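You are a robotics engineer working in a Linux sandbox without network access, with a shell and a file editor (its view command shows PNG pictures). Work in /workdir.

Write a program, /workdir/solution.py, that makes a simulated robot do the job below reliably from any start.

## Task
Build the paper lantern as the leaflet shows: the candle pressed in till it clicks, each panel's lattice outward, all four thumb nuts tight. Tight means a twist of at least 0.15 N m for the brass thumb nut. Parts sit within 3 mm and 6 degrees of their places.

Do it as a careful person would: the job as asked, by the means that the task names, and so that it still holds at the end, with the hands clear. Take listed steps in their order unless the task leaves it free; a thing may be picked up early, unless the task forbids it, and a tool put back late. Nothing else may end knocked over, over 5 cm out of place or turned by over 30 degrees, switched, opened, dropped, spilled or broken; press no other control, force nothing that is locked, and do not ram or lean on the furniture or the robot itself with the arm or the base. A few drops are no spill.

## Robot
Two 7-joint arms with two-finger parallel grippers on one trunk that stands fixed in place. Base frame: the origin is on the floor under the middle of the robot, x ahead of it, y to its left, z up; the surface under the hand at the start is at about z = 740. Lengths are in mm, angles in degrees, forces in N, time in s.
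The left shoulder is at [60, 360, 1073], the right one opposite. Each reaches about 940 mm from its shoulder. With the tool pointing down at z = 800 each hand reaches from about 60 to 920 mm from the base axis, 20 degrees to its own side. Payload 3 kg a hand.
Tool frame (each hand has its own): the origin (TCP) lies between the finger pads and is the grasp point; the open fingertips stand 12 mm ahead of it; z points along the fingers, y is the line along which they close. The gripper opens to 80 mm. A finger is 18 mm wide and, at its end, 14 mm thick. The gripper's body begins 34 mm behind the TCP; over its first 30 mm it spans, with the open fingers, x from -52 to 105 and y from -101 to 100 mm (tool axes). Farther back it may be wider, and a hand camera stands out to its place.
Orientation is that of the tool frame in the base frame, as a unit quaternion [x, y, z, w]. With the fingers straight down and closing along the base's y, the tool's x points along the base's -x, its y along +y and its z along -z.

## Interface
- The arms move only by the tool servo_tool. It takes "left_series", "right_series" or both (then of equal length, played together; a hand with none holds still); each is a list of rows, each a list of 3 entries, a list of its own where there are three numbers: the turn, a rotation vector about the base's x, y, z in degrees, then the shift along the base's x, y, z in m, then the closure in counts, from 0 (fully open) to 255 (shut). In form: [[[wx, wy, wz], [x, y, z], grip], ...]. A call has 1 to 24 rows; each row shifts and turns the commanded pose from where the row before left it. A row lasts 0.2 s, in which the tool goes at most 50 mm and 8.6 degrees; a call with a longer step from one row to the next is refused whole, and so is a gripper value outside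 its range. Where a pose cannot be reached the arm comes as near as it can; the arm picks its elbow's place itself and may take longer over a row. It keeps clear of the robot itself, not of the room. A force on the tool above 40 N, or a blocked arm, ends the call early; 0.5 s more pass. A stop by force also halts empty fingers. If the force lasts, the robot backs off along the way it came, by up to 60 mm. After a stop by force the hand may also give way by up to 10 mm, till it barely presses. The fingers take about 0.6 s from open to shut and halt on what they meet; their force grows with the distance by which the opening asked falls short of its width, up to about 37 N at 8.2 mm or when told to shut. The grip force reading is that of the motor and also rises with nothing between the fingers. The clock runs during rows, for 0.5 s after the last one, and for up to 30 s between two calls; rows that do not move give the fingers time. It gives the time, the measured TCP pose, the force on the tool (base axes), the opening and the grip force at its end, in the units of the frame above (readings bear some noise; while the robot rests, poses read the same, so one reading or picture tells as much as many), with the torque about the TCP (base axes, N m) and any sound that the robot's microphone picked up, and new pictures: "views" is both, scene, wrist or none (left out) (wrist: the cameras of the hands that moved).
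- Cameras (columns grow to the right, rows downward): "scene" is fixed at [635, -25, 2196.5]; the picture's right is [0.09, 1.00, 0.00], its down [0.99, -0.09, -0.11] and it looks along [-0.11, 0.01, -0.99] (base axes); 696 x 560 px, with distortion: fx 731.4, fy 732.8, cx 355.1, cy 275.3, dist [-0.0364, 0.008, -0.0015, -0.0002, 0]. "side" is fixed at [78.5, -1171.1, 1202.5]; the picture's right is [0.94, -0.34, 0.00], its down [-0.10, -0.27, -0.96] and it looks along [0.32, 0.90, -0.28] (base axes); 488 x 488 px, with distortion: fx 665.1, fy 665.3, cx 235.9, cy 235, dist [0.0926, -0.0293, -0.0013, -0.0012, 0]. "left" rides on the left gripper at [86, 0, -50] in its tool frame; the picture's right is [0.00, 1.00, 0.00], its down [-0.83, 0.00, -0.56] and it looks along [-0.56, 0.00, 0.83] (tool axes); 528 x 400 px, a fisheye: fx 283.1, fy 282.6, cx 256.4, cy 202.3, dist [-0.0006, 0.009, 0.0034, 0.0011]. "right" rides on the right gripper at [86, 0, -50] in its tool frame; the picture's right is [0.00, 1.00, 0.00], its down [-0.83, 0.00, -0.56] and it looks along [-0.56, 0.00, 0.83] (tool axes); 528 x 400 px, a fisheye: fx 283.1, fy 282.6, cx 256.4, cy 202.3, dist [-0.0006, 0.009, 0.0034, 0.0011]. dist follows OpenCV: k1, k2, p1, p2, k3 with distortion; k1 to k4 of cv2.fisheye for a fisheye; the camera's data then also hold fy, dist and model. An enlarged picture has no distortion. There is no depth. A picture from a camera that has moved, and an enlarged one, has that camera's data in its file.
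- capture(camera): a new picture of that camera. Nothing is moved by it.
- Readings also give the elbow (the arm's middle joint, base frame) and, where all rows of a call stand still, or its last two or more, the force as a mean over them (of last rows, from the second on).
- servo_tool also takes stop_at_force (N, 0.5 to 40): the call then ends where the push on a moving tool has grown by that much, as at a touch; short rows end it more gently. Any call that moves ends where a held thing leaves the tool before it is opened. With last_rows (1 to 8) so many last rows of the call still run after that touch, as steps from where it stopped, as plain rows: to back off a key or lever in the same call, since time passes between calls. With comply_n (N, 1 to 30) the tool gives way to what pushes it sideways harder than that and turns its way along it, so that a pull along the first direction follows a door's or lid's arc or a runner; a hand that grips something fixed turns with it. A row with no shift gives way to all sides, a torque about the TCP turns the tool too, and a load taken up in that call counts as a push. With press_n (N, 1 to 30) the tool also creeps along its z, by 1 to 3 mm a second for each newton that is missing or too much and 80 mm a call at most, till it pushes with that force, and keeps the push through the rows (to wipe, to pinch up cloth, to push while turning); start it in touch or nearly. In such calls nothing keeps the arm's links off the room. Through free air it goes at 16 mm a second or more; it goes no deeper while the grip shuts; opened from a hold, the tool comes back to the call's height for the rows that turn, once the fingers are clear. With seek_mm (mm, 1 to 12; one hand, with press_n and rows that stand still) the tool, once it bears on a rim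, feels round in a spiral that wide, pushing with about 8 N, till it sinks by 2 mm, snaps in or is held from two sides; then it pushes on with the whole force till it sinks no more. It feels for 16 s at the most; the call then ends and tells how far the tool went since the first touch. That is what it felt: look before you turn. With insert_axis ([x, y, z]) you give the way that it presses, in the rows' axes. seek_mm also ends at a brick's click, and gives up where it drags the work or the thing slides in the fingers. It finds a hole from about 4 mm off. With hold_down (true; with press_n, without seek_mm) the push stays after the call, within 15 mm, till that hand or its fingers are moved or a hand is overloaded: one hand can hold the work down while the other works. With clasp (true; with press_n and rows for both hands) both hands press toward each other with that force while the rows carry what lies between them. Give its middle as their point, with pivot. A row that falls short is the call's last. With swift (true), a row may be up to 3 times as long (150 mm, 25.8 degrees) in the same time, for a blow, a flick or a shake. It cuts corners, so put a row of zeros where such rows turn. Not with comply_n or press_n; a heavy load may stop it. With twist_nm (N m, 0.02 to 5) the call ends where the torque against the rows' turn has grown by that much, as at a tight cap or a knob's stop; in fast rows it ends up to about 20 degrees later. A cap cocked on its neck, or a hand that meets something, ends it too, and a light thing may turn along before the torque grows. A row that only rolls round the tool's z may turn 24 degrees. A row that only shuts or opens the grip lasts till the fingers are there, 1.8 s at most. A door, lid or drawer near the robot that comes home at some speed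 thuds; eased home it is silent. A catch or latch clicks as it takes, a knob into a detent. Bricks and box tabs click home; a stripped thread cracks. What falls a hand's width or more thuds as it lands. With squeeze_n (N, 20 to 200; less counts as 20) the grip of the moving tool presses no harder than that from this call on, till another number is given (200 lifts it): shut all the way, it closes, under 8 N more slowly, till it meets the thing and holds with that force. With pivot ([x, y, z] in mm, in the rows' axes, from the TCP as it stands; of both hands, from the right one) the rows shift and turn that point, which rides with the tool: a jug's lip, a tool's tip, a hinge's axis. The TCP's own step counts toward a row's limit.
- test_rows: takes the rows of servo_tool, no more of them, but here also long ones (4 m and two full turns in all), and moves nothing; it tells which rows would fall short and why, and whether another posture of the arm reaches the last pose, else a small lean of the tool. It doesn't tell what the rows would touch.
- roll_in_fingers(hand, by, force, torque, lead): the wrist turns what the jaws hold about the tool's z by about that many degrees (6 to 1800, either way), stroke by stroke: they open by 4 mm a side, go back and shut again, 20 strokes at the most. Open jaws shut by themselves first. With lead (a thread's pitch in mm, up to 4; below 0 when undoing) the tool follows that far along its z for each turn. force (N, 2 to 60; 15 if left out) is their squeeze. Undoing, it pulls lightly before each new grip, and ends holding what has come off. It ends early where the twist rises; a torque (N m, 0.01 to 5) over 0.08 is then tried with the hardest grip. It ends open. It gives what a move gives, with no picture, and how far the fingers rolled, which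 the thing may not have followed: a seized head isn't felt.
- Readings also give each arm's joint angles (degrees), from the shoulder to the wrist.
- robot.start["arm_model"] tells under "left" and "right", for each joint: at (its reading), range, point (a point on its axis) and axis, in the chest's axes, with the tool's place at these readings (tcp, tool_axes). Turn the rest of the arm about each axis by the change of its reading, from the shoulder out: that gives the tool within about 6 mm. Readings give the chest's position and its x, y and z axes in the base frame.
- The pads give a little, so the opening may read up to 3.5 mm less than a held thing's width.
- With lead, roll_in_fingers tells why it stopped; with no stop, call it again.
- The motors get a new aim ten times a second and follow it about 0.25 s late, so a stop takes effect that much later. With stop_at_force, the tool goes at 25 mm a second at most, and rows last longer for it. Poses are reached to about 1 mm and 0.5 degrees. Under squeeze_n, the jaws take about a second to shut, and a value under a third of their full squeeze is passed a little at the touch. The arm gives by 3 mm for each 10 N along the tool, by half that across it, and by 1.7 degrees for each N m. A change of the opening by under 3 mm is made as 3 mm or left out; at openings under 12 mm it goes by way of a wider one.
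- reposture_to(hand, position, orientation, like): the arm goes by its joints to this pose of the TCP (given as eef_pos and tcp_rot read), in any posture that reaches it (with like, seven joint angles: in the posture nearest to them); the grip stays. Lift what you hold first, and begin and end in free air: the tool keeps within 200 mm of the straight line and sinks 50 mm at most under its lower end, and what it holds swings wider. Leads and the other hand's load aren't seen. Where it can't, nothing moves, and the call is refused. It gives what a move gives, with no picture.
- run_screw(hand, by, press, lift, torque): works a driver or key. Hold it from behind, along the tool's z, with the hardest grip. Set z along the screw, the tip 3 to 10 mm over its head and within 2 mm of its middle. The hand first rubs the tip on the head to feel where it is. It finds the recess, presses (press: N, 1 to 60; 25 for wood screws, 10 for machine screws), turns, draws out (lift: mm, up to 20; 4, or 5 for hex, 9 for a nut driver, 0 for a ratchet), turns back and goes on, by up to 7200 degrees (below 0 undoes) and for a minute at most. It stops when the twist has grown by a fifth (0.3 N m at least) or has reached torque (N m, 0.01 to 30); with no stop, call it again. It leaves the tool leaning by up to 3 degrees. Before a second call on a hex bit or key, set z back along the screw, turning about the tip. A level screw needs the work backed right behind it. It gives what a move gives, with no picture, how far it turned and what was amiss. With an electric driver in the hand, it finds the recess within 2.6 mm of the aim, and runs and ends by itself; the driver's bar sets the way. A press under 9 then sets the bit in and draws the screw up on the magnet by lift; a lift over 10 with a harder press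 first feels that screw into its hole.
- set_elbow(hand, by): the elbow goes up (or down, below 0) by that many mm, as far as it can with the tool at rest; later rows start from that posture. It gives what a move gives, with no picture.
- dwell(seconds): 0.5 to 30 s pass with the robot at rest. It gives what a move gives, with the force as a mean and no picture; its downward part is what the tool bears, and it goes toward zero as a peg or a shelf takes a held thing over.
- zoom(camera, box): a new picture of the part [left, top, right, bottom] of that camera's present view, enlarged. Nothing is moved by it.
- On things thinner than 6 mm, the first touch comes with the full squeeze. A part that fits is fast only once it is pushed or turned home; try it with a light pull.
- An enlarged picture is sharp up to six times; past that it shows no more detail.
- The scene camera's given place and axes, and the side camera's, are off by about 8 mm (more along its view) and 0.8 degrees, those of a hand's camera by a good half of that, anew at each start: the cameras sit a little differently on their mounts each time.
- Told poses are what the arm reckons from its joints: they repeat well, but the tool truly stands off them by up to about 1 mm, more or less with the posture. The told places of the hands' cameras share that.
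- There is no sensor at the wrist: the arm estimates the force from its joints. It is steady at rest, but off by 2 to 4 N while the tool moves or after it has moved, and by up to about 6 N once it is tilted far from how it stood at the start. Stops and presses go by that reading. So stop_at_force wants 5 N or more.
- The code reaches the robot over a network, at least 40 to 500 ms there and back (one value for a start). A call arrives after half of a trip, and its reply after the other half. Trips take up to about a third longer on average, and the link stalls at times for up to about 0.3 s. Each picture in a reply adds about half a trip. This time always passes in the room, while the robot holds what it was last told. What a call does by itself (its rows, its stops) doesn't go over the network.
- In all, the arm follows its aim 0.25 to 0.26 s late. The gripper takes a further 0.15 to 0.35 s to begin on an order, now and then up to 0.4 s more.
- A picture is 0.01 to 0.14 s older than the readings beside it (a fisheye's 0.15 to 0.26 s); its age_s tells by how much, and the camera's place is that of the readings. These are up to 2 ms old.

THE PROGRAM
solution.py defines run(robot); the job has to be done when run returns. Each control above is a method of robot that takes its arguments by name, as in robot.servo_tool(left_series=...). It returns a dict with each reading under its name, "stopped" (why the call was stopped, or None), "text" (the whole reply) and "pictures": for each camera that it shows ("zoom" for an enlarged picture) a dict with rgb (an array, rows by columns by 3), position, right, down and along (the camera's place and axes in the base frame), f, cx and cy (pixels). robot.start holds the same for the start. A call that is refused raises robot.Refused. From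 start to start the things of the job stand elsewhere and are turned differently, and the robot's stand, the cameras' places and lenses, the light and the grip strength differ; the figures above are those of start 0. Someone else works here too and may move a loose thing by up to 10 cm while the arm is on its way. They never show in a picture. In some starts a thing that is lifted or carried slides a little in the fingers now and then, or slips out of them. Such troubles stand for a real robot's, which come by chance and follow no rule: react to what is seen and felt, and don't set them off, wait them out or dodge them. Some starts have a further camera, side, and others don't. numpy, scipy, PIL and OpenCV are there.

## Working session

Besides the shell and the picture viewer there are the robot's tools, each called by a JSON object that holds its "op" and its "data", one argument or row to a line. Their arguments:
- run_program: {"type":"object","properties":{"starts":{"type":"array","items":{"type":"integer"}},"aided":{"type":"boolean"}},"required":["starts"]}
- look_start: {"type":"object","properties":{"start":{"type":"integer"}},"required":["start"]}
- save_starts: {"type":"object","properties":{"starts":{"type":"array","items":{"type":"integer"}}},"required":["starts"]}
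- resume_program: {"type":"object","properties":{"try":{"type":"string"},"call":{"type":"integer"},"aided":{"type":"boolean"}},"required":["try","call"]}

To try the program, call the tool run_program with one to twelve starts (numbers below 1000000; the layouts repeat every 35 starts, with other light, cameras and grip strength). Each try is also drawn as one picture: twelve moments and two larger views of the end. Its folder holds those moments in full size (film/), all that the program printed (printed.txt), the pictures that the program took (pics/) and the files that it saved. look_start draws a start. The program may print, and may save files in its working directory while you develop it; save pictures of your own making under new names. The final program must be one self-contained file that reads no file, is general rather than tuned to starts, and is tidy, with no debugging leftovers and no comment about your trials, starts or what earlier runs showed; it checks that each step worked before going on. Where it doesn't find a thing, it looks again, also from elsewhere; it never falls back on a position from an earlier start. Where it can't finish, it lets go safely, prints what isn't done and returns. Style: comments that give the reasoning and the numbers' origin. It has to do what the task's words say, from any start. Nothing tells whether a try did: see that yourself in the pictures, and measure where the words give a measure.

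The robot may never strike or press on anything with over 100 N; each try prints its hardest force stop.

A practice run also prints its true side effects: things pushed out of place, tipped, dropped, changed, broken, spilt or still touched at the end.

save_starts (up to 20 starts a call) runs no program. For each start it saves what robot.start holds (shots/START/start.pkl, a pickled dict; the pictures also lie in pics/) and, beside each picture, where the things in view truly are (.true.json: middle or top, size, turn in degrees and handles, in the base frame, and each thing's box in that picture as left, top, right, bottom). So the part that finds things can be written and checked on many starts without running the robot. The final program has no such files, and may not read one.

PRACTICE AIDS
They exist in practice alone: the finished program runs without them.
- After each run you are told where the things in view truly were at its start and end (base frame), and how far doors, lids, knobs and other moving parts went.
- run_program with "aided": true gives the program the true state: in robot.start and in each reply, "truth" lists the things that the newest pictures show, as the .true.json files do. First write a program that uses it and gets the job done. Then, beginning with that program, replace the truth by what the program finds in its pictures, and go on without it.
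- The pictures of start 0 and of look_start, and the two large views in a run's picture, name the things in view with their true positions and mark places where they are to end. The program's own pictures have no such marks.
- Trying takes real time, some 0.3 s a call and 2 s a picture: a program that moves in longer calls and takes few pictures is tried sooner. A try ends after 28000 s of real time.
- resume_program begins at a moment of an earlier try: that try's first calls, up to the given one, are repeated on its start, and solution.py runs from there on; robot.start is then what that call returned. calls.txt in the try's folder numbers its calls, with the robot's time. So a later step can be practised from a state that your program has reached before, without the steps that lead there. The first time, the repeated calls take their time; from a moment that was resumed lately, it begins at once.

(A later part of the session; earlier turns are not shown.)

```bash
cd /workdir && cat src/f_bench*
```

```text
# ---------------------------------------------------------------------------------------------
# What is where on the table
# ---------------------------------------------------------------------------------------------

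ON_TABLE = (5, 5, 0.4, 0, 0, 4)   # a single picture tells heights less well than the arm does
# How far a part may be off its place in what holds it, along and about its own axes.
PLAY = {"post": (0.5, 0.5, 0, 0.5, 0.5, 2), "panel": (2, 0.5, 0, 2, 0, 1), "frame": (1, 1, 0, 0, 0, 1),
        "candle": (1, 1, 0, 1, 1, 0), "nut": (0.5, 0.5, 0, 0, 0, 0)}
# The ways in which a part can come to lie.
RESTING = {"base": [pose()], "frame": [pose()], "candle": [pose(pitch=90), pose()], "post": [pose(pitch=90), pose()],
           "panel": [pose(roll=90), pose(), pose(pitch=90)], "nut": [pose(), pose(roll=180), pose(pitch=90)]}
LARGE = ("base", "frame", "post stand", "panel stand")
SEEN = 0.55   # the share of its edges that a part shows where it truly is; a wrong place gives 0.3 or less
SURE = 0.8    # with this share, no better place need be looked for


class Bench:
    """The parts, the room around them, and the arms' ways through it."""

    def __init__(self, robot):
        self.robot = robot
        self.arms = [Arm(robot, "right"), Arm(robot, "left")]
        self.things = []
        self.heights = np.zeros(GRID.shape[:2])      # of whatever else stands on the table, cell by cell
        self.clutter = np.empty((0, 3))              # its surface
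        self.table = np.ones(GRID.shape[:2], bool)   # the cells that are bare, or bear one of the things
        self.bare = self.table.copy()                # those that no view shows as anything but bare
        self.field = self.table.copy()               # the cells where the middle of a part may be
        self.overview = []
        self.base = None
        self.calibrated = self.surveyed = False

    def of_kind(self, kind):
        return [thing for thing in self.things if thing.kind == kind]

    def group(self, thing):
        return [thing] + [other for other in self.things if other.sits_in(thing)]

    def others(self, thing):
        return [other for other in self.things if other is not thing and not other.sits_in(thing)]

    def load(self, arm):
        return next((thing for thing in self.things if thing.holder is arm.hand), None)

    def surfaces(self, things):
        return np.concatenate([self.clutter] + [apply(thing.pose, solid.surface) for thing in things for solid in thing.solids])

    def obstacles(self, without=None):
        return self.surfaces(self.others(without))

    # ---- Ways

    def go(self, arm, goal):
        """An arm that falls short gets a better posture and a second try."""
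        if not (arm.stuck or arm.flipped()):
            try:
                return self.go_by_rows(arm, goal)
            except Setback:
                if not arm.stuck:
                    raise
        self.unwind(arm)
        return self.go_by_rows(arm, goal)

    def go_by_rows(self, arm, goal):
        if np.linalg.norm(goal[:3, 3] - arm.aim[:3, 3]) < 6 and np.linalg.norm(turn_between(goal, arm.aim)) < 4:
            return
        load = self.load(arm)
        grip = None if load is None else inverse(load.place)
        opening = max(arm.opening, 80 * (1 - arm.closure / 255))
        way = route(arm, arm.aim, goal, opening, self.obstacles(arm.hand), load, grip)
        if way is None:
            raise Setback(f"the {arm.name} arm has no clear way")
        arm.travel(way)

    def unwind(self, arm):
        """By its joints to its parking place. It begins high up, as the tool may sink by 50 mm and
        stray by 200."""
        hang = 50 + (35 if self.load(arm) is None else 130)
        lowest = CLEAR_HEIGHT + hang
        if arm.aim[2, 3] < lowest:
            arm.follow([arm.pulled_in(T) for T in line(arm.aim, raised(arm.aim, lowest + 40 - arm.aim[2, 3]), 20)])
            arm.aim = arm.hand.pose
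        obstacles = self.obstacles(arm.hand)
        near = cdist(obstacles[:, :2], np.linspace(arm.aim[:2, 3], arm.parking[:2, 3], 10)).min(1) < 310
        if arm.aim[2, 3] < min(obstacles[near, 2].max(initial=TABLE) + hang, lowest):
            raise Setback(f"the {arm.name} arm can't rise")
        arm.reposture(raised(arm.parking, max(lowest - arm.parking[2, 3], 0)))

    def park(self, arm):
        self.go(arm, arm.parking)
        if arm.wound_up():
            self.unwind(arm)

    def use(self, arm):
        for other in self.arms:
            if other is not arm:
                self.park(other)
        return arm

    def nearest_arm(self, T):
        return min(self.arms, key=lambda arm: np.linalg.norm(T[:2, 3] - arm.shoulder[:2]))

    # ---- Looking around

    def look_around(self, shift=0):
        """Wide views of all the table from high up: each hand looks at its own side, into the
        distance and at the middle."""
        views = []
        for arm in self.arms:
            self.use(arm)
            for x, y, lean in ((560, 290, -20), (740, 230, 0), (630, 50, -20)):
                self.go(arm, arm.pulled_in(tool(x - shift, (y + shift) * arm.side, 1200, lean=lean)))
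                views.append(arm.look())
        return views

    def chart(self, smallest):
        """Whatever the overview shows neither as table nor as a known thing, and at least this wide,
        is foreign."""
        green, shown = [], []
        for view in self.overview:
            rows, columns, seen = view.look_up(grid_at(TABLE), view.uncovered(self.things))
            green.append(seen & (view.materials[rows, columns, GREEN] > 0.5))
            shown.append(seen)
        bare = np.any(green, 0)
        self.bare = bare & (np.sum(green, 0) == np.sum(shown, 0))
        shown = np.any(shown, 0)
        foreign = ndimage.binary_opening(shown & ~bare, np.ones([int(smallest / CELL)] * 2))
        near_things = np.any([self.gap_to(thing) < 30 for thing in self.things], 0)
        patches = ndimage.label(ndimage.binary_opening(bare, np.ones((5, 5))))[0]
        top = np.argwhere(patches == 1 + np.bincount(patches.ravel(), minlength=2)[1:].argmax())
        top = self.filled(top) & ~foreign
        self.table = top & (shown | near_things)
        if smallest > 60:   # wider than the small parts, which may be yet to find
            self.field = ndimage.binary_erosion(top, iterations=4)
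        # Neither shadows, nor nuts, nor the floor before the table are in the way.
        self.raise_clutter(ndimage.binary_opening(foreign, np.ones((10, 10))) & (np.cumsum(bare, 0) > 10))

    def raise_clutter(self, cells):
        """The height of what covers these cells isn't seen. The leaflet, the one thing over 280 mm
        wide, rises from its near edge at 60 degrees and to 280 mm; the rest is taken to be like it,
        but 90 mm high at its edge."""
        rows = np.arange(len(GRID))[:, None]
        heights = 90 + 1.75 * CELL * (rows - np.maximum.accumulate(rows * ~cells, 0))
        leaflet = ndimage.binary_opening(cells, np.ones((16, 56)))
        columns = np.flatnonzero(leaflet.any(0))[12:-12]
        if len(columns):
            edge = np.polyval(np.polyfit(columns, cells[:, columns].argmax(0), 1), np.arange(cells.shape[1]))
            heights = np.where(ndimage.binary_dilation(leaflet, iterations=20), 30 + 1.75 * CELL * (rows - edge).clip(0), heights)
        self.heights = np.minimum(heights, 280) * cells
        heights = self.heights[::3, ::3]
        inner = ndimage.minimum_filter(heights, 3)
        self.clutter = np.concatenate([grid_at(TABLE + z)[::3, ::3][(heights >= z) & (inner < z + 20)]
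                                       for z in range(10, 290, 20)])

    @staticmethod
    def filled(cells):
        """The cells within the convex outline of these."""
        outline = cv2.convexHull(np.round(cells[:, ::-1]).astype(np.int32).copy())
        return cv2.fillConvexPoly(np.zeros(GRID.shape[:2], np.uint8), outline, 1) > 0

    def gap_to(self, thing):
        """From each cell to the thing's outline, as seen from above."""
        return ndimage.distance_transform_edt(~self.filled((thing.corners()[:, :2] - GRID[0, 0]) / CELL)) * CELL

    def survey(self):
        """Finds the base, learns from it how the cameras sit, then finds the rest from large to small."""
        self.things, self.calibrated = [], False
        self.overview = self.look_around()
        self.chart(200)
        self.base = self.add(Thing("base", pose(z=TABLE)))
        for arm in self.arms[::-1]:
            self.view_fingertips(self.use(arm))
            self.calibrate(arm)
        self.calibrated = True
        post_stand, panel_stand = Thing("post stand", pose(z=TABLE)), Thing("panel stand", pose(z=TABLE, yaw=-90))
        self.add(post_stand, *[Thing("post", place, post_stand) for place in POST_HOLES])
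        self.add(panel_stand, *[Thing("panel", place, panel_stand) for place in PANEL_SLOTS])
        self.add(Thing("frame", pose(z=TABLE)))
        self.chart(75)
        self.add(Thing("candle", pose(z=TABLE) @ LYING))
        for _ in range(4):   # a nut that the posts hide is looked for again when its turn comes
            nut = Thing("nut", pose(z=TABLE))
            if self.spot(self.overview, nut, self.field):
                self.things.append(nut)
        self.chart(20)
        self.surveyed = True

    def backdrop(self, T, points, cells, things):
        """The share of these points (tool frame) that a hand's camera sees against these cells."""
        origin = (T @ MOUNT)[:3, 3]
        rays = unit(apply(T, points) - origin)
        spots = origin + rays * ((TABLE - origin[2]) / rays[:, 2:])
        return (cells[cell_at(spots)] & (cast(origin, rays, things)[0] == GREEN)).mean()

    def view_fingertips(self, arm):
        """A camera sits on its mount some 5 mm and half a degree off what is told. Its own
        fingertips show it where it is. The tool leans back to have the bare table behind them."""
        arm.open_to(70)
        around = [(9, side * y, z) for side in (-1, 1) for y in range(28, 58, 4) for z in range(-10, 22, 4)]
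        places = [tool(x, y * arm.side, 1030, lean=-40) for x in range(350, 650, 40) for y in range(0, 500, 40)]
        places = [T for T in places if arm.reaches(T) and room(arm, T, 70, self.obstacles()) > 30]
        for _ in range(3):
            best = max(places, key=lambda T: self.backdrop(T, around, self.bare, self.things))
            places = [T for T in places if distance(T, best) > 70]
            self.go(arm, best)
            arm.mount.pose = MOUNT
            arm.own_view = view = arm.zoom(fingertips(arm.hand.pose, arm.opening).corners(), 20)
            arm.tips, view.screens = fingertips(view.tool, arm.opening), []
            if fit([view], [(arm.mount, (4, 4, 4, 0, 0, 1), np.eye(4))], [], 12, [arm.tips])[0] > 0.8:
                return
        raise Setback(f"the {arm.name} camera doesn't show its fingertips plainly")

    def calibrate(self, arm):
        """Views of the base from all sides, from near and far, show how the camera is turned."""
        views = []
        low = 985 if self.calibrated else 1040   # at first the tall things are not known
        for lookout in ((0, 1120, 200), (90, low), (0, low, 60), (-90, low), (-180, 1050)):
            self.go(arm, arm.lookout(self.base.middle(), *lookout))
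            views.append(arm.zoom(self.base.corners()))
        self.base.settle()
        before = arm.mount.pose
        turn, shift = (arm.mount, (0, 0, 0, 0.6, 0.6, 0.2), np.eye(4)), (arm.mount, (4, 4, 4, 0, 0, 0), np.eye(4))
        for span in (12, 2):
            agreement = [fit(views, [(self.base, (5, 5, 0, 0, 0, 3)), turn], self.things, span, [self.base])[0],
                         fit([arm.own_view], [shift], [], 2, [arm.tips])[0]]
        if min(agreement) < SEEN:
            arm.mount.pose = before
            raise Setback(f"the {arm.name} camera's views don't agree")

    # ---- Finding and measuring one thing

    def measure(self, views, thing, span=6, least=SEEN):
        """Fits the thing, and what it stands in, to the views; gives the share of its edges that
        they show there, or 0 if that is too little."""
        chain = [thing]
        while chain[-1].holder is not None:
            chain.append(chain[-1].holder)
        root = chain.pop()
        if root.kind.endswith("stand"):   # the neighbours lean within their play too
            chain = self.group(root)[1:]
        movers = [root, *chain]
        parts = [thing] + [part for part in self.group(root) if part is not thing]
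        start, best = root.place, (0.0, [part.place for part in movers])
        # A panel leans to one side of its slot or the other, by as much as it is thick at its top.
        for lean in (0, -2, 2) if thing.kind == "panel" and root.kind == "panel stand" else (0,):
            root.place = start
            for part in movers:
                part.settle()
            thing.place = thing.place @ pose(roll=lean)
            unknowns = [(root, (4,) * 6 if root.aloft else ON_TABLE, pose(*root.middle()))]
            unknowns += [(part, PLAY[part.kind]) for part in chain]
            share = fit(views, unknowns, self.things, span, parts)[0]
            root.settle()
            if share > max(least, best[0]):
                best = share, [part.place for part in movers]
            if share > SURE:
                break
        for part, place in zip(movers, best[1]):
            part.place = place
        return best[0]

    def spot(self, views, thing, where):
        """Searches these cells for a thing that stands on the table; tells whether it is there."""
        others, best = self.others(thing), (0.0, thing.pose)
        least = 0.75 if thing.kind in ("candle", "nut") else 0.65   # few edges are more easily matched by chance
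        for other in others:
            if other.holder is None and other.kind != "frame":
                where = where & (self.gap_to(other) > CELL)
        # The leaflet may hide a thing from one camera, and from far off the two differ by a few mm.
        each = [[view for view in views if view.mount is arm.mount] for arm in self.arms]
        for some in [views] + each * all(each):
            for _ in search(some, self.group(thing), others, where):
                for own in filter(None, each[::-self.nearest_arm(thing.pose).side]):
                    share = self.measure(own, thing, 8, least)
                    if share > SURE:
                        return True
                    if share > best[0]:
                        best = share, thing.pose
            if best[0]:
                break
        thing.pose = best[1]
        return best[0] > 0

    def add(self, thing, *contents):
        """Finds a new thing in the overview, or else in views from elsewhere."""
        self.things += [thing, *contents]
        try:
            if not self.spot(self.overview, thing, self.field):
                self.find_anywhere(thing)
        except Setback:
            del self.things[self.things.index(thing):]
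            raise
        thing.home = thing.place
        return thing

    def find_anywhere(self, thing):
        for shift in (100, -60):
            if self.spot(self.look_around(shift), thing, self.field):
                return
        raise Setback(f"the {thing.kind} is not to be seen")

    def find_again(self, arm, thing):
        """For a thing that isn't where it was: someone may have moved it by up to 100 mm."""
        while thing.holder is not None:
            thing = thing.holder
        middle, views = thing.middle(), []
        near = self.field & cells_near(middle, 160)
        for turn in (0, -70, 70):
            self.go(arm, arm.lookout(middle, turn, 1120))
            views.append(arm.look())
            if self.spot(views, thing, near):
                return
        small = thing.kind not in LARGE
        if small:   # it may have toppled
            self.miss(thing)
        if small or self.load(arm):
            raise Setback(f"the {thing.kind} is not where it was")
        self.find_anywhere(thing)

    # ---- Finding a part that has fallen

    def miss(self, thing):
        """Till it is found, its model lies on the floor, where it is in nobody's way."""
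        middle = thing.middle()
        if thing.holder in self.things:
            thing.seats = [Seat(thing.home, thing.holder)]
        thing.holder, thing.place = None, pose(*middle[:2])

    def missing(self):
        return [thing for thing in self.things if thing.pose[2, 3] == 0]

    def views_from(self, lookouts, sight=None):
        """Views from those of these lookouts that the arm nearest to them gets to."""
        arm, views = self.use(self.nearest_arm(pose(*np.mean([lookout[0] for lookout in lookouts], 0)))), []
        for lookout in lookouts:
            place = arm.lookout(*lookout)
            if arm.reaches(place) and place[0, 3] > 260 and room(arm, place, 80, self.obstacles()) > 5:
                self.go(arm, place)
                views.append(arm.look() if sight is None else arm.zoom(sight, 20))
        return views

    def surprise(self, view, things, kind):
        """For each pixel and material, how much likelier that is than what these things would show
        there, 0 where the view shows the hand, the clutter or the floor; and how far off they are."""
        origin, rays = view.camera[:3, 3], view.lens.rays() @ view.camera[:3, :3].T
        expected, reach = cast(origin, rays, [*things, *view.screens])
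        for height in range(0, 281, 40):
            cells = cell_at(origin + rays * min(TABLE + height - origin[2], 0) / rays[:, 2:].clip(None, -0.01))
            expected[(expected == GREEN) & (self.heights[cells] > height if height else ~self.table[cells])] = HAND
        expected, reach = expected.reshape(*view.rgb.shape[:2], 1), reach.reshape(view.rgb.shape[:2])
        odds = view.materials - np.take_along_axis(view.materials, expected, -1)
        if kind == "panel":   # either face may show, and paper in shade is pale: so is much of the lantern
            odds[..., [WHITE, DARK]] = odds[..., [WHITE, DARK, PALE]].max(-1, keepdims=True)
            odds *= np.isin(expected, (GREEN, PALE))
        return odds * (expected != HAND), reach

    def close_views(self, middle, sight):
        height = max(middle[2] + 150, 985 + 80 * (np.ptp(sight, axis=0).max() > 100))
        return self.views_from([(middle, turn, height, 60) for turn in (30, -50, -130)], sight)

    def clashes(self, thing):
        """Whether much of the thing would be inside others, whose edges may pass for its own."""
        points = (thing.corners() + thing.middle()) / 2
        inside = [(apply(inverse(other.pose), points) @ solid.normals.T < solid.offsets + 0.5).all(1)
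                  for other in self.others(thing) for solid in other.solids]
        return np.any(inside, 0).mean() > 0.2

    def identify(self, thing):
        """Looks closely at what may be the thing and tries each way of lying; tells whether one fits."""
        middle, sight = thing.middle(), thing.corners()
        self.miss(thing)
        views = self.close_views(middle, sight)
        surprises = [self.surprise(view, self.things, thing.kind) for view in views]
        best = (0.7, None, False)
        for thing.aloft in (False, True):
            for rest in RESTING[thing.kind] if views and best[0] < 0.85 else []:
                hunt(views, surprises, thing, rest, cells_near(middle, 25), thing.aloft)
                for thing.place in [thing.place] + [thing.place @ pose(yaw=180)] * (thing.kind == "panel"):
                    share = self.measure(views, thing, 5) - 0.05 * thing.aloft
                    if (share > best[0] and thing.corners()[:, 2].min() > TABLE - 2.5 and not self.clashes(thing)
                            and not (thing.kind == "nut" and shows_hole(views, thing, self.things))):
                        best = share, thing.pose, thing.aloft
        thing.place, thing.aloft = pose(*middle[:2]) if best[1] is None else best[1], best[2]
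        return best[1] is not None

    def look_for(self, thing):
        """Finds a missing part: in a seat, or else ever farther from where it was lost."""
        lost, decoys = thing.place, []
        point = lost[:3, 3]
        for radius, lookouts in ((220, [(point, turn, 1080) for turn in (30, -50, -130)]),
                                 (380, [(point + (140 * i, 140 * j, 0), -30, 1100) for i, j in CORNERS]), (900, None)):
            views = self.views_from(lookouts) if lookouts else self.look_around()
            alike = [view for view in views if view.mount is views[0].mount]
            for other in self.things if views and radius < 300 else []:   # what is near may have been shifted
                if other.kind in LARGE and other.holder is None and other is not thing and distance(other.pose, lost) < 300:
                    self.measure(alike, other, 14, 0.7)
            for seat in thing.seats if views else []:
                thing.sit(seat)
                share = self.measure(alike, thing, 8, 0.45)
                if share > SURE or share and self.measure(self.close_views(thing.middle(), thing.corners()), thing, 5, 0.65):
                    return True
            for _ in range(3 if views else 0):
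                thing.holder, thing.place = None, lost
                surprises = [self.surprise(view, self.things + decoys, thing.kind) for view in views]
                score, thing.place = max(((hunt(views, surprises, thing, rest, self.field & cells_near(point, radius), True),
                                           thing.place) for rest in RESTING[thing.kind]), key=lambda entry: entry[0])
                decoy = Thing(thing.kind, thing.place)
                if score < 0.3:
                    break
                if self.identify(thing):
                    for seat in thing.seats:   # a nut this near to a stud's middle is on it
                        if thing.kind == "nut" and np.linalg.norm(thing.pose[:3, 3] - seat.pose[:3, 3]) < 13:
                            thing.sit(seat)
                    return True
                decoys.append(decoy)
            thing.holder, thing.place = None, lost
        return False
```

```bash
cd /workdir && ls runs/066_start133 | head -50; ls runs/066_start133/pics | head -60; cat devlayer.py
```

```text
calls.txt
f129_5.jpg
f129_6.jpg
f14_0.jpg
f43_1.jpg
f43_2.jpg
f86_3.jpg
f86_4.jpg
film
film.png
log.txt
pics
printed.txt
solution.py
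000_left.json
000_left.png
000_right.json
000_right.png
000_scene.json
000_scene.png
000_side.json
000_side.png
003_right.json
003_right.png
006_right.json
006_right.png
009_right.json
009_right.png
013_left.json
013_left.png
015_left.json
015_left.png
018_left.json
018_left.png
022_zoom.json
022_zoom.png
024_zoom.json
024_zoom.png
027_zoom.json
027_zoom.png
029_zoom.json
029_zoom.png
032_zoom.json
032_zoom.png
034_zoom.json
034_zoom.png
043_zoom.json
043_zoom.png
045_zoom.json
045_zoom.png
048_zoom.json
048_zoom.png
050_zoom.json
050_zoom.png
053_zoom.json
053_zoom.png
055_zoom.json
055_zoom.png
059_right.json
059_right.png
061_right.json
061_right.png
064_right.json
064_right.png
068_left.json
068_left.png
071_left.json
071_left.png
073_left.json
073_left.png
077_zoom.json
077_zoom.png
080_zoom.json
080_zoom.png
import time,traceback,functools,pickle,warnings
warnings.simplefilter('ignore')
np.set_printoptions(precision=2,suppress=True,linewidth=250)
LOG=open('log.txt','w',buffering=1); ST=dict(calls=0,t=0,depth=0,n=0,job=None)
def log(*a): print(f"{ST['calls']:4d} {ST['t']:6.0f}"+'  '*ST['depth'],*a,file=LOG)
def pp(T):
    e=Rotation.from_matrix(T[:3,:3]).as_euler('ZYX',degrees=True)
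    return '(%.1f %.1f %.1f|%.1f %.1f %.1f)'%(*T[:3,3],*e)
def sh(x):
    if isinstance(x,Seat): return 'seat'+pp(x.pose)
    if isinstance(x,Thing): return x.kind+pp(x.pose)
    if isinstance(x,Arm): return x.name
    if isinstance(x,Grip): return f'grip{pp(x.place)}c{x.cost:.1f}'
    if isinstance(x,np.ndarray): return pp(x) if x.shape==(4,4) else (str(x) if x.size<17 else '')
    if isinstance(x,tuple): return ' '.join(sh(y) for y in x)
    if isinstance(x,(float,np.floating)): return f'{x:.2f}'
    if isinstance(x,(int,str,bool,np.bool_,np.integer)) or x is None: return str(x)
    return ''
def draw(view,things):
    im=np.clip(view.rgb,0,255).astype(np.uint8)[:,:,::-1].copy()
    for t in things:
        if not len(t.edge_points): continue
        T=t.pose; P=apply(T,t.edge_points); G=t.edge_tangents@T[:3,:3].T
        e=find_edges(view,P,G,things,0.8)
        if e is None: continue
        for (u,v),w in zip(view.project(P[e[0]]),e[4]): cv2.circle(im,(int(round(u)),int(round(v))),0 if view.lens.focal[0]<500 else 1,(255,255,0) if w>0 else (255,0,255),-1)
    return im
def traced(f,name,enter=False):
    @functools.wraps(f)
    def g(*a,**k):
        if enter: log('>',name,*[sh(x) for x in a]); ST['depth']+=1
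        try: r=f(*a,**k)
        except Setback as e:
            if not getattr(e,'told',0): log('!!',name,e); e.told=1
            raise
        finally:
            if enter: ST['depth']-=1
        if not enter or r is not None: log(name,*[sh(x) for x in a if not enter],'=>',sh(r))
        return r
    return g
for c,names in ((Bench,'survey view_fingertips calibrate find_again find_anywhere look_for identify'),(Fitter,'make_way rake square_up drag draw_lantern_off grasp put lower release move_aside tip_up look_over'),(Lantern,'straighten stand_post_up stand_panel_up scoop_up first_shove skim place_base fit_candle press_candle fit_post fit_panel fit_frame fit_nut tighten finish')):
    for n in names.split():
        if hasattr(c,n): setattr(c,n,traced(getattr(c,n),n,True))
for c,names in ((Fitter,'plan line_up gauge_load choose_work_spot feel_around'),(Arm,'sink_to reposture'),(Arm,'twist_in_steps'),(Lantern,'bears_twist')):
    for n in names.split(): setattr(c,n,traced(getattr(c,n),n))
for n in 'groove_turn wick_turn lattice_turn hunt'.split(): globals()[n]=traced(globals()[n],n)
_search=search
def search(views,group,others,where):
    for r in _search(views,group,others,where): log('search',sh(group[0]),f'{r:.2f}'); yield r
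_fit=fit
def fit(views,unknowns,things,span,parts=None):
    before=[u[0].pose for u in unknowns]; r=_fit(views,unknowns,things,span,parts)
    P=parts or [u[0] for u in unknowns]; tag=''
    if r[0]<.7 and r.max()<.9 or r[0]<.55 and P[0].kind!='panel' or ST.get('all'):
        tag=f"f{ST['calls']}_{ST['n']}"; ST['n']+=1; cv2.imwrite(tag+'.jpg',draw(views[-1],list({id(t):t for t in [*P,*things]}.values())))
    log('fit',len(views),' '.join(f'{p.kind}:{s:.2f}' for p,s in zip(P,r) if s>0 or p is P[0]),'|',' '.join(u[0].kind+pp(inverse(b)@u[0].pose) for u,b in list(zip(unknowns,before))[:4]),tag)
    return r
_steer=Arm.steer_to
def steer_to(s,target,point=(0,0,0),tolerance=0.35):
    c=ST['calls']; _steer(s,target,point,tolerance); log('steer',ST['calls']-c,'miss',apply(target,point)-apply(s.hand.pose,point),'lag',s.aim[:3,3]-s.hand.pose[:3,3],'q7',s.reply[s.name+'_joint angles'][6],round(s.wrist_turn(s.aim)),'stretch',round(s.stretch(s.aim)))
Arm.steer_to=steer_to
class Spy:
    def __init__(s,r): s._r=r; s.start=r.start; s.Refused=r.Refused
    def __getattr__(s,n):
        f=getattr(s._r,n)
        def g(**k):
            r=f(**k); ST['calls']+=1; ST['t']=r.get('time_s',ST['t'])
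            if n=='test_rows':
                if any('fall short' in key for key in r): log('test_rows',r['text'][:300].replace('\n',' '))
            elif n=='roll_in_fingers': h=k['hand']; log('roll',r['stopped'],r.get('fingers rolled'),r.get('strokes'),r[h+'_eef_pos'],'F',r[h+'_ft_force'],'T',r[h+'_ft_torque'],r.get('heard'))
            elif (r.get('stopped') and 'stop_at_force' not in k) or r.get('heard'): log('STOP',r.get('stopped'),'heard',r.get('heard'))
            elif r.get('stopped'): h='left' if 'left_series' in k else 'right'; log('touch',r['stopped'][:18],'' if 'changed by as much' in r['stopped'] else r['stopped'],'F',r[h+'_ft_force'],'T',r[h+'_ft_torque'],'o',r[h+'_opening'])
            if 0: h='left' if 'left_series' in k else 'right'; log('shut',r[h+'_opening'],r[h+'_finger_force'])
            return r
        return g
_init=Lantern.__init__
def init(s,r): _init(s,r); ST['job']=s
Lantern.__init__=init
_run=run
def run(robot):
    t=time.time()
    try: _run(Spy(robot))
    except Exception: log(traceback.format_exc()); print(traceback.format_exc()[-600:])
    for th in ST['job'].things: log('end',sh(th))
    for a in ST['job'].arms: log('mount',pp(inverse(MOUNT)@a.mount.pose))
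    print(f"real {time.time()-t:.0f}s cpu {time.process_time():.0f}s sim {ST['t']:.0f}s calls {ST['calls']}")

_lf=Bench.look_for
def lf(s,thing):
    dump(s,f"state{ST['calls']}.pkl"); return _lf(s,thing)
Bench.look_for=lf
def dump(s,f):
    D=dict(things=[(t.kind,t.place,t.home,s.things.index(t.holder) if t.holder in s.things else (None if t.holder is None else [a.name for a in s.arms if a.hand is t.holder][0]),t in s.fitted) for t in s.things],aloft=[t.aloft for t in s.things],
      arms=[(a.mount.pose,a.balance,a.aim,a.closure,vars(a.lens)) for a in s.arms],clutter=s.clutter.astype(np.float32),heights=s.heights.astype(np.float32),table=s.table,field=s.field,work=s.work_spot,sorted=s.panels_sorted,
      grip=s.grip and (s.grip.place,s.grip.width),origin=s.origin and (s.origin.place,s.things.index(s.origin.holder) if s.origin.holder else None))
    pickle.dump(D,open(f,'wb'))
_attempt=Lantern.attempt
def attempt(s,step,done,tries):
    def st():
        if s.surveyed: dump(s,f"step{ST['calls']}.pkl"); log('joints',*[np.round(a.joints).astype(int) for a in s.arms])
        step()
    return _attempt(s,st,done,tries)
Lantern.attempt=attempt
_open=Arm.open_to
def open_to(s,w,**k):
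    _open(s,w,**k)
    if w==0: log('shut',s.opening,s.reply[s.name+'_finger_force'])
Arm.open_to=open_to
```

```bash
cd /workdir && cat src/c_vision.py src/b_camera.py
```

```text
# ---------------------------------------------------------------------------------------------
# Finding things by their colours
# ---------------------------------------------------------------------------------------------

CELL = 5.0
GRID = np.stack(np.meshgrid(np.arange(200, 1150, CELL), np.arange(-800, 800, CELL), indexing="ij"), -1)


def grid_at(height):
    return np.concatenate([GRID, np.full((*GRID.shape[:2], 1), height)], -1)


def cell_at(points):
    index = np.round((points[..., :2] - GRID[0, 0]) / CELL).clip(0, np.array(GRID.shape[:2]) - 1)
    return tuple(index.astype(int).T)


def cells_near(point, radius):
    return np.linalg.norm(GRID - point[:2], axis=-1) < radius


def material_map(views, things, material, height):
    """For each cell of the table: the views' summed chances of that material at that height,
    and how many views show the cell past the known things."""
    total, count = np.zeros(GRID.shape[:2]), np.zeros(GRID.shape[:2])
    for view in views:
        rows, columns, shown = view.look_up(grid_at(height), view.uncovered(things))
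        total += view.materials[rows, columns, material] * shown
        count += shown
    return total, count


def appearance(view, group):
    """Sample points of the group as this view would see it, and of the table right around it:
    their places, materials and weights. Small patches weigh more than their area."""
    origin = view.camera[:3, 3]
    corners = np.concatenate([thing.corners() for thing in group])
    shadow = origin + (corners - origin) * ((origin[2] - TABLE) / np.maximum(origin[2] - corners[:, 2:], 20))
    askew = pose(yaw=yaw_of(group[0].pose) + 17)   # so that no row of samples runs along an edge
    shadow = apply(inverse(askew), shadow)
    low, high = shadow.min(0) - 10, shadow.max(0) + 10
    step = np.sqrt(np.prod((high - low)[:2]) / 900)
    x, y = np.meshgrid(np.arange(low[0], high[0], step), np.arange(low[1], high[1], step))
    spots = apply(askew, np.c_[x.ravel(), y.ravel(), np.full(x.size, TABLE)])
    rays = unit(spots - origin)
    material, reach = cast(origin, rays, group)
    hit = np.isfinite(reach)
    used = ndimage.binary_dilation(hit.reshape(x.shape), iterations=max(2, int(7 / step))).ravel()
    spots[hit] = origin + rays[hit] * reach[hit, None]
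    weights = np.bincount(material[used])[material[used]] ** -0.5
    return spots[used], material[used], weights / weights.sum()


def match(views, masks, group, shifts):
    """How well the group, shifted over the table by each of these, suits the views: 0 to 1."""
    total, seen = 0.05, 0.15   # a place that no view shows scores a third
    for view, uncovered in zip(views, masks):
        points, material, weights = appearance(view, group)
        rows, columns, shown = view.look_up(points + shifts[:, None], uncovered)
        total = total + (view.materials[rows, columns, material] * shown) @ weights
        seen = seen + shown @ weights
    return total / seen


def settle_on(views, masks, group, radius, symmetry):
    """Moves the group to its best match within that radius, in ever finer steps; gives the score."""
    thing = group[0]
    turns = np.arange(-symmetry / 2, symmetry / 2, 15.0) if symmetry else [0]
    for step in (radius / 4, radius / 10, min(radius / 24, 1.5)):
        span = np.arange(-4, 5) * step if step > radius / 5 else np.arange(-2, 3) * step
        shifts = np.array([(x, y, 0) for x in span for y in span])
        middle, start, best = pose(*thing.corners().mean(0)), thing.pose, (-1, None)
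        for turn in turns:
            thing.pose = middle @ pose(yaw=turn) @ inverse(middle) @ start
            scores = match(views, masks, group, shifts)
            if scores.max() > best[0]:
                best = scores.max(), pose(*shifts[scores.argmax()]) @ thing.pose
        thing.pose = best[1]
        if symmetry:
            turns = np.arange(-2, 3) * (turns[1] - turns[0]) / 3
    return best[0]


# Per kind: the material that gives it away and that material's height over the table, the size
# of the patch, and the turn after which the thing looks the same (0: any).
CLUES = {
    "post stand": (PALE, 28, 100, 90), "panel stand": (PALE, 26, 130, 180), "base": (DARK, 30, 130, 90),
    "frame": (DARK, 14, 150, 90), "candle": (WHITE, 25, 35, 180), "nut": (BRASS, 13, 20, 0),
    "post": (WOOD, 15, 50, 180), "panel": (WHITE, 4, 100, 180),
}


def search(views, group, others, where):
    """Moves the group to one place among these cells after another whose colours suit it, the most
    promising first. On a thing they suit to 0.45 or more, and on most others to less than 0.3."""
    thing = group[0]
    material, height, size, symmetry = CLUES[thing.kind]
    total, count = material_map(views, others, material, TABLE + height)
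    green, green_count = material_map(views, others, GREEN, TABLE)
    # A likely place has much of the material, and table all around it.
    green = (green + 0.07) / (green_count + 0.1)
    inner, outer = int(1.6 * size / CELL), int(1.6 * size / CELL) + 6
    ring = ((outer ** 2 * ndimage.uniform_filter(green, outer) - inner ** 2 * ndimage.uniform_filter(green, inner))
            / (outer ** 2 - inner ** 2)).clip(0)
    promise = ndimage.uniform_filter(total / (count + 0.1), int(size / CELL)) * ring ** 2 * where
    masks = [view.uncovered(others) for view in views]
    start, middle = thing.pose, thing.corners().mean(0)
    for _ in range(8):
        if promise.max() < 0.02:
            return
        spot = GRID[np.unravel_index(promise.argmax(), promise.shape)]
        promise[cells_near(spot, 0.6 * size)] = 0
        thing.pose = pose(*(spot - middle[:2])) @ start
        score = settle_on(views, masks, group, 0.45 * size, symmetry)
        score *= (np.sqrt(ring) * where)[cell_at(thing.middle())]
        promise[cells_near(thing.middle(), 0.5 * size)] = 0
        if score > 0.3:
            yield score


def hunt(views, surprises, thing, rest, where, aloft):
    """Moves a fallen thing to where, among these cells, it best explains colours that nothing else
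    does, by breeding from random poses; gives the score, up to 1 for each view. rest: a pose in
    which it can lie on the table. aloft: whether it may also lie higher, or lean."""
    random = np.random.default_rng(0)
    corners = np.concatenate([solid.corners for solid in thing.solids])
    centre = (corners.min(0) + corners.max(0)) / 2
    solids = [solid for solid in thing.solids if solid.material != BLACK]
    points = np.concatenate([solid.edge_points + (0.2 * (solid.corners.mean(0) - solid.edge_points)).clip(-3, 3)
                             for solid in solids]) - centre
    materials = np.concatenate([np.full(len(solid.edge_points), solid.material) for solid in solids])
    chosen = random.permutation(len(points))[:48]
    points, materials, corners = points[chosen], materials[chosen], corners - centre

    def rate(genes):
        """A pose's genes: x, y, yaw; its lean about x and y, and the height of its lowest corner."""
        turns = Rotation.from_euler("zxy", genes[:, 2:5], degrees=True).as_matrix() @ rest[:3, :3]
        places = np.c_[genes[:, :2], TABLE + np.abs(genes[:, 5]) - (turns[:, 2] @ corners.T).min(1)]
        cloud = places[:, None] + points @ turns.transpose(0, 2, 1)
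        scores = -np.linalg.norm(genes[:, 3:] / (300, 300, 1000), axis=1) - 9 * ~where[cell_at(places)]
        for view, (surprise, reach) in zip(views, surprises):
            rows, columns, shown = view.look_up(cloud, reach > 0)
            shown &= reach[rows, columns] > np.linalg.norm(cloud - view.camera[:3, 3], axis=-1) - 3
            scores += (surprise[rows, columns, materials] * shown).mean(1)
        return scores, turns, places

    free, count = np.repeat([1, aloft], 3), int(np.clip(3 * where.sum(), 3000, 30000))
    genes = random.uniform((-3, -3, 0, -45, -45, 0), (3, 3, 360, 45, 45, 190), (count, 6)) * free
    genes[::2, 3:] = 0
    genes[:, :2] += random.choice(GRID[where], count)
    for step in np.geomspace(8, 0.4, 20):
        genes = genes[np.argsort(-rate(genes)[0])[:60]]
        genes = np.r_[genes, np.repeat(genes, 6, 0) + random.normal(0, step, (360, 6)) * free * (random.random((360, 6)) < 0.6)]
    scores, turns, places = rate(genes[:1])
    found = pose(*places[0])
    found[:3, :3] = turns[0]
    thing.pose = found @ pose(*-centre)
    return scores[0]


# ---------------------------------------------------------------------------------------------
# Measuring things by their edges
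# ---------------------------------------------------------------------------------------------

PROFILE = np.arange(-15, 16)


def find_edges(view, points, tangents, things, span):
    """For the model's edge points that this view shows between two materials: their indices,
    their directions across the edge in the picture, pixels per mm, and where the picture has
    such an edge within span mm (with a weight, 0 where it has none)."""
    origin = view.camera[:3, 3]
    index = np.flatnonzero(view.shows(view.project(points)))
    across = np.cross(tangents[index], unit(points[index] - origin))
    slanted = np.linalg.norm(across, axis=1) > 0.15
    index, across = index[slanted], unit(across[slanted])
    first, first_reach = view.cast(points[index] - 0.04 * across, things)
    second, second_reach = view.cast(points[index] + 0.04 * across, things)
    nearest = np.minimum(first_reach, second_reach) - np.linalg.norm(points[index] - origin, axis=1)
    usable = (first != second) & (first != HAND) & (second != HAND) & (np.abs(nearest) < 4.0)
    index, across, first, second = index[usable], across[usable], first[usable], second[usable]
    if not len(index):
        return None
    pixels = view.project(points[index])
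    along = unit(view.project(points[index] + 0.5 * tangents[index]) - pixels)
    normal = view.project(points[index] + across) - pixels
    normal -= along * (normal * along).sum(1, keepdims=True)
    scale = np.linalg.norm(normal, axis=1)
    normal = unit(normal)
    step = np.maximum(span * scale / 12, 0.8)
    line = pixels[:, None] + normal[:, None] * (step[:, None] * PROFILE)[..., None]
    colours = np.mean([view.colours(line + k * along[:, None]) for k in (-2, -1, 0, 1, 2)], axis=0)
    # An edge is a peak of the colour's change, with the first material before it and the second after.
    change = np.linalg.norm(colours[:, 2:] - colours[:, :-2], axis=2)
    odds = np.log(likelihoods(colours) + 0.3)
    rows = np.arange(len(index))
    verdict = odds[rows, :, first] - odds[rows, :, second]
    plausible = np.clip((verdict[:, :-6] - verdict[:, 6:]) / 3 - 0.2, 0, 1)
    before, peak, after = change[:, 1:-3], change[:, 2:-2], change[:, 3:-1]
    offsets = step[:, None] * PROFILE[3:-3]
    nearness = np.exp(-0.5 * (offsets / np.maximum(0.7 * span * scale, 1.5)[:, None]) ** 2)
    merit = np.sqrt(peak) * plausible * nearness * (peak >= before) * (peak > after) * (peak > 5)
    merit *= view.shows(line[:, :-6]) & view.shows(line[:, 6:])
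    best = merit.argmax(1)
    before, peak, after = before[rows, best], peak[rows, best], after[rows, best]
    found = offsets[rows, best] + step * 0.5 * (after - before) / np.maximum(2 * peak - before - after, 1e-3)
    weight = (merit[rows, best] > 0.3) * plausible[rows, best] * np.minimum(peak / 20, 1)
    return index, normal, scale, pixels + normal * (found * (weight > 0))[:, None], weight


def fit(views, unknowns, things, span, parts=None):
    """Moves things till their edges lie on those in the views; gives each part's share that do.

    unknowns: for each thing to move, how far it may be off along and about the axes of its own
    frame, or of a pose given as a third entry. things: all that may hide them or lie behind them.
    parts: the things whose edges count, if not the unknowns.
    """
    parts = parts or [unknown[0] for unknown in unknowns]
    things = list({id(thing): thing for thing in [*parts, *things]}.values())
    owner = np.concatenate([np.full(len(part.edge_points), k) for k, part in enumerate(parts)])
    movers = [(thing, thing.place, inverse(thing.pose) @ about[0] if about else np.eye(4))
              for thing, _, *about in unknowns]
    freedom = np.concatenate([unknown[1] for unknown in unknowns]).astype(float)
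    basis = np.diag(freedom)[freedom > 0]
    change = np.zeros(len(basis))

    def move(amounts):
        for (thing, start, about), (x, y, z, roll, pitch, yaw) in zip(movers, (amounts @ basis).reshape(-1, 6)):
            thing.place = start @ about @ pose(x, y, z, yaw, pitch, roll) @ inverse(about)
        return np.concatenate([apply(part.pose, part.edge_points) for part in parts])

    def misses(amounts):
        points = move(amounts)
        return np.concatenate([((view.project(points[index]) - target) * normal).sum(1) / scale
                               for view, (index, normal, scale, target, _) in seen])

    for span in np.geomspace(span, 0.5, max(2, int(np.log2(span) + 3))):
        points = move(change)
        tangents = np.concatenate([part.edge_tangents @ part.pose[:3, :3].T for part in parts])
        seen = [(view, find_edges(view, points, tangents, things, span)) for view in views]
        seen = [(view, edges) for view, edges in seen if edges is not None]
        if not seen:
            return np.zeros(len(parts))
        index, scale, weight = (np.concatenate([edges[k] for _, edges in seen]) for k in (0, 2, 4))
        noise = np.hypot(0.1, 0.4 / scale)
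        for _ in range(4):
            miss = misses(change)
            slope = np.stack([(misses(change + 0.01 * e) - miss) / 0.01 for e in np.eye(len(basis))], 1)
            trust = weight / noise ** 2 / (1 + (miss / np.hypot(1.5 * noise, span / 4)) ** 2) ** 2
            # Neighbouring samples err alike, so a part's count as no more than 40 for each view.
            trust *= np.minimum(1, 40 * len(seen) / np.bincount(owner[index])[owner[index]])
            change -= np.linalg.solve(slope.T @ (trust[:, None] * slope) + np.eye(len(basis)),
                                      slope.T @ (trust * miss) + change)
    agree = (weight > 0) & (np.abs(misses(change)) < 0.3 + 2.5 * noise)
    return np.bincount(owner[index], agree, len(parts)) / np.maximum(np.bincount(owner[index], None, len(parts)), 8)


# ---------------------------------------------------------------------------------------------
# Which way round a part is
# ---------------------------------------------------------------------------------------------


def brightness(view, points, things):
    """The picture's log brightness at these points, nan where something hides them."""
    pixels = view.project(points)
    hidden = view.cast(points, things)[1] < np.linalg.norm(points - view.camera[:3, 3], axis=1) - 0.5
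    return np.where(view.shows(pixels) & ~hidden, np.log(view.colours(pixels[None])[0].mean(1) + 4), np.nan)


def contrast(view, frame, marks, flank, things):
    """How much brighter (or darker, below 0) these marks are than both of what lies flank mm to
    either side of them, along the frame's y; for the marks that the view shows."""
    left, middle, right = (brightness(view, apply(frame, np.add(marks, [0, side * flank, 0])), things)
                           for side in (-1, 0, 1))
    contrasts = middle - np.clip(middle, np.minimum(left, right), np.maximum(left, right))
    return contrasts[np.isfinite(contrasts)]


def groove_turn(views, post, things):
    """The turn that brings the model's grooves onto the post's, or None if the views don't tell.
    A groove shows as a dark strip in a face and as a dark notch in the top; plain wood varies by
    a few percent. Of two opposite faces just one has a groove."""
    notch = [(x, y, POST_LENGTH) for x in (6.5, 7.5, 8.5) for y in (-1, 0, 1)]
    strip = [(10, y, z) for z in range(30, 125, 10) for y in (-1, 1)]
    evidence = np.zeros(4)
    for side in range(4):
        for view in views:
            for marks in (notch, strip):
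                contrasts = contrast(view, post.pose @ pose(yaw=90 * side), marks, 6.5, things)
                if len(contrasts) > 5:
                    evidence[side] += np.clip(np.median(np.abs(contrasts)) / 0.15 - 1, -1, 1)
    x, y = evidence[:2] - evidence[2:]
    return None if min(abs(x), abs(y)) < 0.6 else np.degrees(np.arctan2(np.sign(y), np.sign(x))) - 45


def wick_turn(views, candle, things):
    """0 if the lying candle's wick is where the model has it, 180 if at the other end, else None.
    It is a pale stub, 5 mm long, against the table."""
    evidence = np.zeros(2)
    for end, (face, outward) in enumerate(((CANDLE_LENGTH, 1), (0, -1))):
        for view in views:
            lines = [contrast(view, candle.pose, [(0, y, face + outward * z) for z in (2.5, 3, 3.5, 4)], 3, things)
                     for y in np.arange(-1.5, 1.6, 0.5)]
            evidence[end] = max([evidence[end]] + [np.median(line) for line in lines if len(line) > 1])
    return None if evidence.max() < 0.1 + 2 * evidence.min() else 180 * evidence.argmax()


def shows_hole(views, nut, things):
    """Whether the face that the model has closed is dark in its middle."""
    contrasts = np.concatenate([contrast(view, nut.pose, [(0, 0, NUT_HEIGHT)], 5.5, things) for view in views])
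    return len(contrasts) > 0 and np.median(contrasts) < -0.3


def lattice_turn(views, panel, things):
    """0 if the panel's lattice is where the model has it, 180 if on the other face, else None.
    The lattice is three to seven times darker than the paper between its bars. The other face
    is paper all over: even, and no darker than the table."""
    evidence = 0
    for side, view in product((-1, 1), views):
        strip = apply(panel.pose, [(x, 2.25 * side, PANEL_HEIGHT - depth) for x in range(-50, 51, 2) for depth in (4, 14)])
        shades = brightness(view, strip, things)
        if np.isfinite(shades).mean() > 0.7 and abs(unit(view.camera[:3, 3] - strip.mean(0)) @ panel.pose[:3, 1]) > 0.25:
            dark, bright = np.nanpercentile(shades, (15, 85))
            if bright - dark > 0.8:
                evidence -= side
            elif bright - dark < 0.35 and dark > np.log(TABLE_COLOUR.mean()):
                evidence += side
    return None if evidence == 0 else 180 * (evidence < 0)
# ---------------------------------------------------------------------------------------------
# Pictures
# ---------------------------------------------------------------------------------------------

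# The hand camera on its mount as it is told (columns: right, down, along, place in the tool frame).
MOUNT = pose(86.3, 0, -50, yaw=90, roll=-34.22)

# Pictures are scaled so that the table has this colour. Each material then has a typical
# log(R/G), log(G/B) and log(G/table's G); the first two rise in shade. Per material: the three
# means, the slopes of the first two against the third, and the three spreads.
TABLE_COLOUR = np.array([120.0, 145.0, 115.0])
COLOURS = np.array([
    [-0.18, 0.22, -0.10, 0.00, -0.03, 0.030, 0.06, 0.45],   # GREEN
    [0.26, 0.30, -1.10, -0.12, -0.13, 0.085, 0.09, 0.60],   # DARK
    [0.29, 0.48, -0.50, -0.17, -0.25, 0.055, 0.08, 0.45],   # WOOD
    [0.07, 0.32, 0.10, -0.09, -0.17, 0.040, 0.06, 0.40],    # PALE
    [0.42, 1.30, -1.00, -0.10, 0.00, 0.200, 0.42, 0.65],    # BRASS
    [-0.03, 0.10, 0.45, -0.03, -0.20, 0.040, 0.07, 0.30],   # WHITE
    [0.00, 0.10, -2.30, 0.00, 0.00, 0.150, 0.18, 0.65],     # BLACK
], np.float32)


def likelihoods(rgb):
    """How well each colour suits each material; the last entry stands for anything else."""
    red, green, blue = np.moveaxis(np.log(rgb + 4), -1, 0)[..., None]
    shade = green - np.log(np.float32(TABLE_COLOUR[1])) - COLOURS[:, 2]
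    misfit = (((red - green - COLOURS[:, 0] - COLOURS[:, 3] * shade) / COLOURS[:, 5]) ** 2
              + ((green - blue - COLOURS[:, 1] - COLOURS[:, 4] * shade) / COLOURS[:, 6]) ** 2
              + (shade / COLOURS[:, 7]) ** 2)
    density = (1 + misfit / 8) ** -5.5 / COLOURS[:, 5:].prod(1)
    return np.concatenate([density, np.full_like(red, 0.3)], -1)


def told_pose(picture):
    T = np.eye(4)
    T[:3, :3] = Rotation.from_matrix(np.c_[picture["right"], picture["down"], picture["along"]]).as_matrix()
    T[:3, 3] = picture["position"]
    return T


def colour_balance(picture):
    """The gains that give the table its colour, from a wide picture that it fills for the most part."""
    rgb = picture["rgb"][40:280, 100:-100].reshape(-1, 3).astype(float) + 1
    greenish = (rgb[:, 1] > 1.01 * rgb[:, 0]) & (rgb[:, 1] > 1.12 * rgb[:, 2])
    return TABLE_COLOUR / np.median(rgb[greenish] if greenish.mean() > 0.1 else rgb, axis=0)


class Lens:
    """Maps points in the camera's axes to pixels (of the fisheye, or of an enlargement)."""

    def __init__(self, picture):
        self.focal = np.array([picture["f"], picture.get("fy", picture["f"])])
        self.middle = np.array([picture["cx"], picture["cy"]])
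        self.size = np.array(picture["rgb"].shape[1::-1])
        self.fisheye = picture["dist"] if picture.get("model") == "fisheye" else None

    def project(self, points):
        radius = np.maximum(np.hypot(points[..., 0], points[..., 1]), 1e-9)
        angle = np.arctan2(radius, points[..., 2])
        if self.fisheye is None:
            spread = np.tan(np.minimum(angle, 1.5))
        else:
            spread = angle * np.polyval([*self.fisheye[::-1], 1], angle ** 2)
        return self.middle + self.focal * points[..., :2] * (spread / radius)[..., None]

    def rays(self):
        """The direction of each pixel, row after row."""
        flat = (np.indices(self.size).T.reshape(-1, 2) - self.middle) / self.focal
        angles = np.linspace(0, 1.4, 200)
        spreads = (self.project(np.c_[np.sin(angles), 0 * angles, np.cos(angles)])[:, 0] - self.middle[0]) / self.focal[0]
        angle = np.interp(np.linalg.norm(flat, axis=1), spreads, angles)
        return np.c_[unit(flat) * np.sin(angle)[:, None], np.cos(angle)]


class View:
    """A hand camera's picture with its colour cast taken out, and where the camera was."""

    def __init__(self, picture, mount, balance, screens):
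        self.lens = Lens(picture)
        self.tool = told_pose(picture) @ inverse(MOUNT)
        self.mount = mount
        self.rgb = (picture["rgb"] * balance).astype(np.float32)
        self.screens = [Thing("hand", self.tool, solids=screens)]   # the hand hides things too
        self._materials = None

    @property
    def camera(self):
        return self.tool @ self.mount.pose

    @property
    def materials(self):
        """For each pixel, the chance that it shows each material."""
        if self._materials is None:
            odds = likelihoods(cv2.GaussianBlur(self.rgb, (0, 0), 0.7))
            self._materials = odds / odds.sum(-1, keepdims=True)
        return self._materials

    def project(self, points):
        return self.lens.project(apply(inverse(self.camera), points))

    def shows(self, pixels):
        inside = ((pixels >= 1) & (pixels <= self.lens.size - 2)).all(-1)
        if self.lens.fisheye is not None:   # the fisheye's corners are black
            inside &= np.linalg.norm((pixels - self.lens.middle) / self.lens.focal, axis=-1) < 1.05
        return inside

    def colours(self, pixels):
        """Pixels come as rows by columns by 2."""
        grid = pixels.astype(np.float32)
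        return cv2.remap(self.rgb, grid[..., 0], grid[..., 1], cv2.INTER_LINEAR, borderMode=cv2.BORDER_REPLICATE)

    def cast(self, points, things):
        origin = self.camera[:3, 3]
        return cast(origin, unit(points - origin), [*things, *self.screens])

    def uncovered(self, things):
        """The pixels that neither the hand nor one of these things takes up."""
        free = np.ones(self.rgb.shape[:2], np.uint8)
        for thing in [*things, *self.screens]:
            for solid in thing.solids:
                points = apply(inverse(self.camera) @ thing.pose, np.r_[solid.corners, solid.edge_points])
                points = points[points[:, 2] > 0.2 * np.linalg.norm(points, axis=1)]
                if len(points) > 2:
                    cv2.fillConvexPoly(free, cv2.convexHull(np.round(self.lens.project(points)).astype(np.int32)), 0)
        return free > 0

    def look_up(self, points, uncovered):
        """The pixel (row, column) of each point, and whether the picture tells anything there."""
        pixels = self.project(points)
        columns, rows = np.moveaxis(np.clip(np.round(pixels), 0, self.lens.size - 1).astype(int), -1, 0)
        return rows, columns, self.shows(pixels) & uncovered[rows, columns]


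def hand_solids(opening):
    """A cover for what the camera sees of its own hand."""
    solids = [box(HAND, 60, 210, (-100, -29))]
    for side in (-1, 1):
        inner = side * opening / 2
        solids += [box(HAND, 18.4, (inner, inner + side * 14.5), (-7, 11)),
                   box(HAND, 23, (inner + side * 7, inner + side * 28), (-34, -5))]
    return solids


def fingertips(T, opening):
    """The black pads and the white ends of the fingers behind them. Only the edges around the
    faces toward the camera are plain enough to measure."""
    tips = Thing("fingertips", T, solids=[
        box(material, 18, side * (opening / 2 + np.array(depths)), (-5, 10.35))
        for side in (-1, 1) for material, depths in ((BLACK, (0.3, 9.6)), (WHITE, (9.6, 13.9)))])
    x, y, z = tips.edge_points.T
    plain = (x > 8.9) & (np.abs(y) > opening / 2 + 2) & (np.abs(y) < opening / 2 + 13) & (z > -4)
    tips.edge_points, tips.edge_tangents = tips.edge_points[plain], tips.edge_tangents[plain]
    return tips
```

```bash
cd /workdir && cat mont.py; python3 mont.py m.png 3 420 runs/066_start133/f43_1.jpg runs/066_start133/pics/043_zoom.png runs/066_start133/pics/045_zoom.png runs/066_start133/pics/048_zoom.png runs/066_start133/pics/003_right.png runs/066_start133/pics/013_left.png
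```

```text
import sys,cv2,numpy as np
def mont(files,out,cols=3,h=480):
    ims=[]
    for f in files:
        im=cv2.imread(f) if isinstance(f,str) else f
        s=h/im.shape[0]; im=cv2.resize(im,None,fx=s,fy=s,interpolation=cv2.INTER_CUBIC if s>1 else cv2.INTER_AREA)
        if isinstance(f,str): cv2.putText(im,f.split('/')[-1][:-4],(4,16),0,0.5,(0,0,255),1)
        ims.append(im)
    w=max(i.shape[1] for i in ims)
    ims=[np.pad(i,((0,h-i.shape[0]),(0,w-i.shape[1]),(0,0))) for i in ims]
    while len(ims)%cols: ims.append(np.zeros_like(ims[0]))
    cv2.imwrite(out,np.vstack([np.hstack(ims[k:k+cols]) for k in range(0,len(ims),cols)]))
if __name__=='__main__':
    mont(sys.argv[4:],sys.argv[1],int(sys.argv[2]),int(sys.argv[3]))
```

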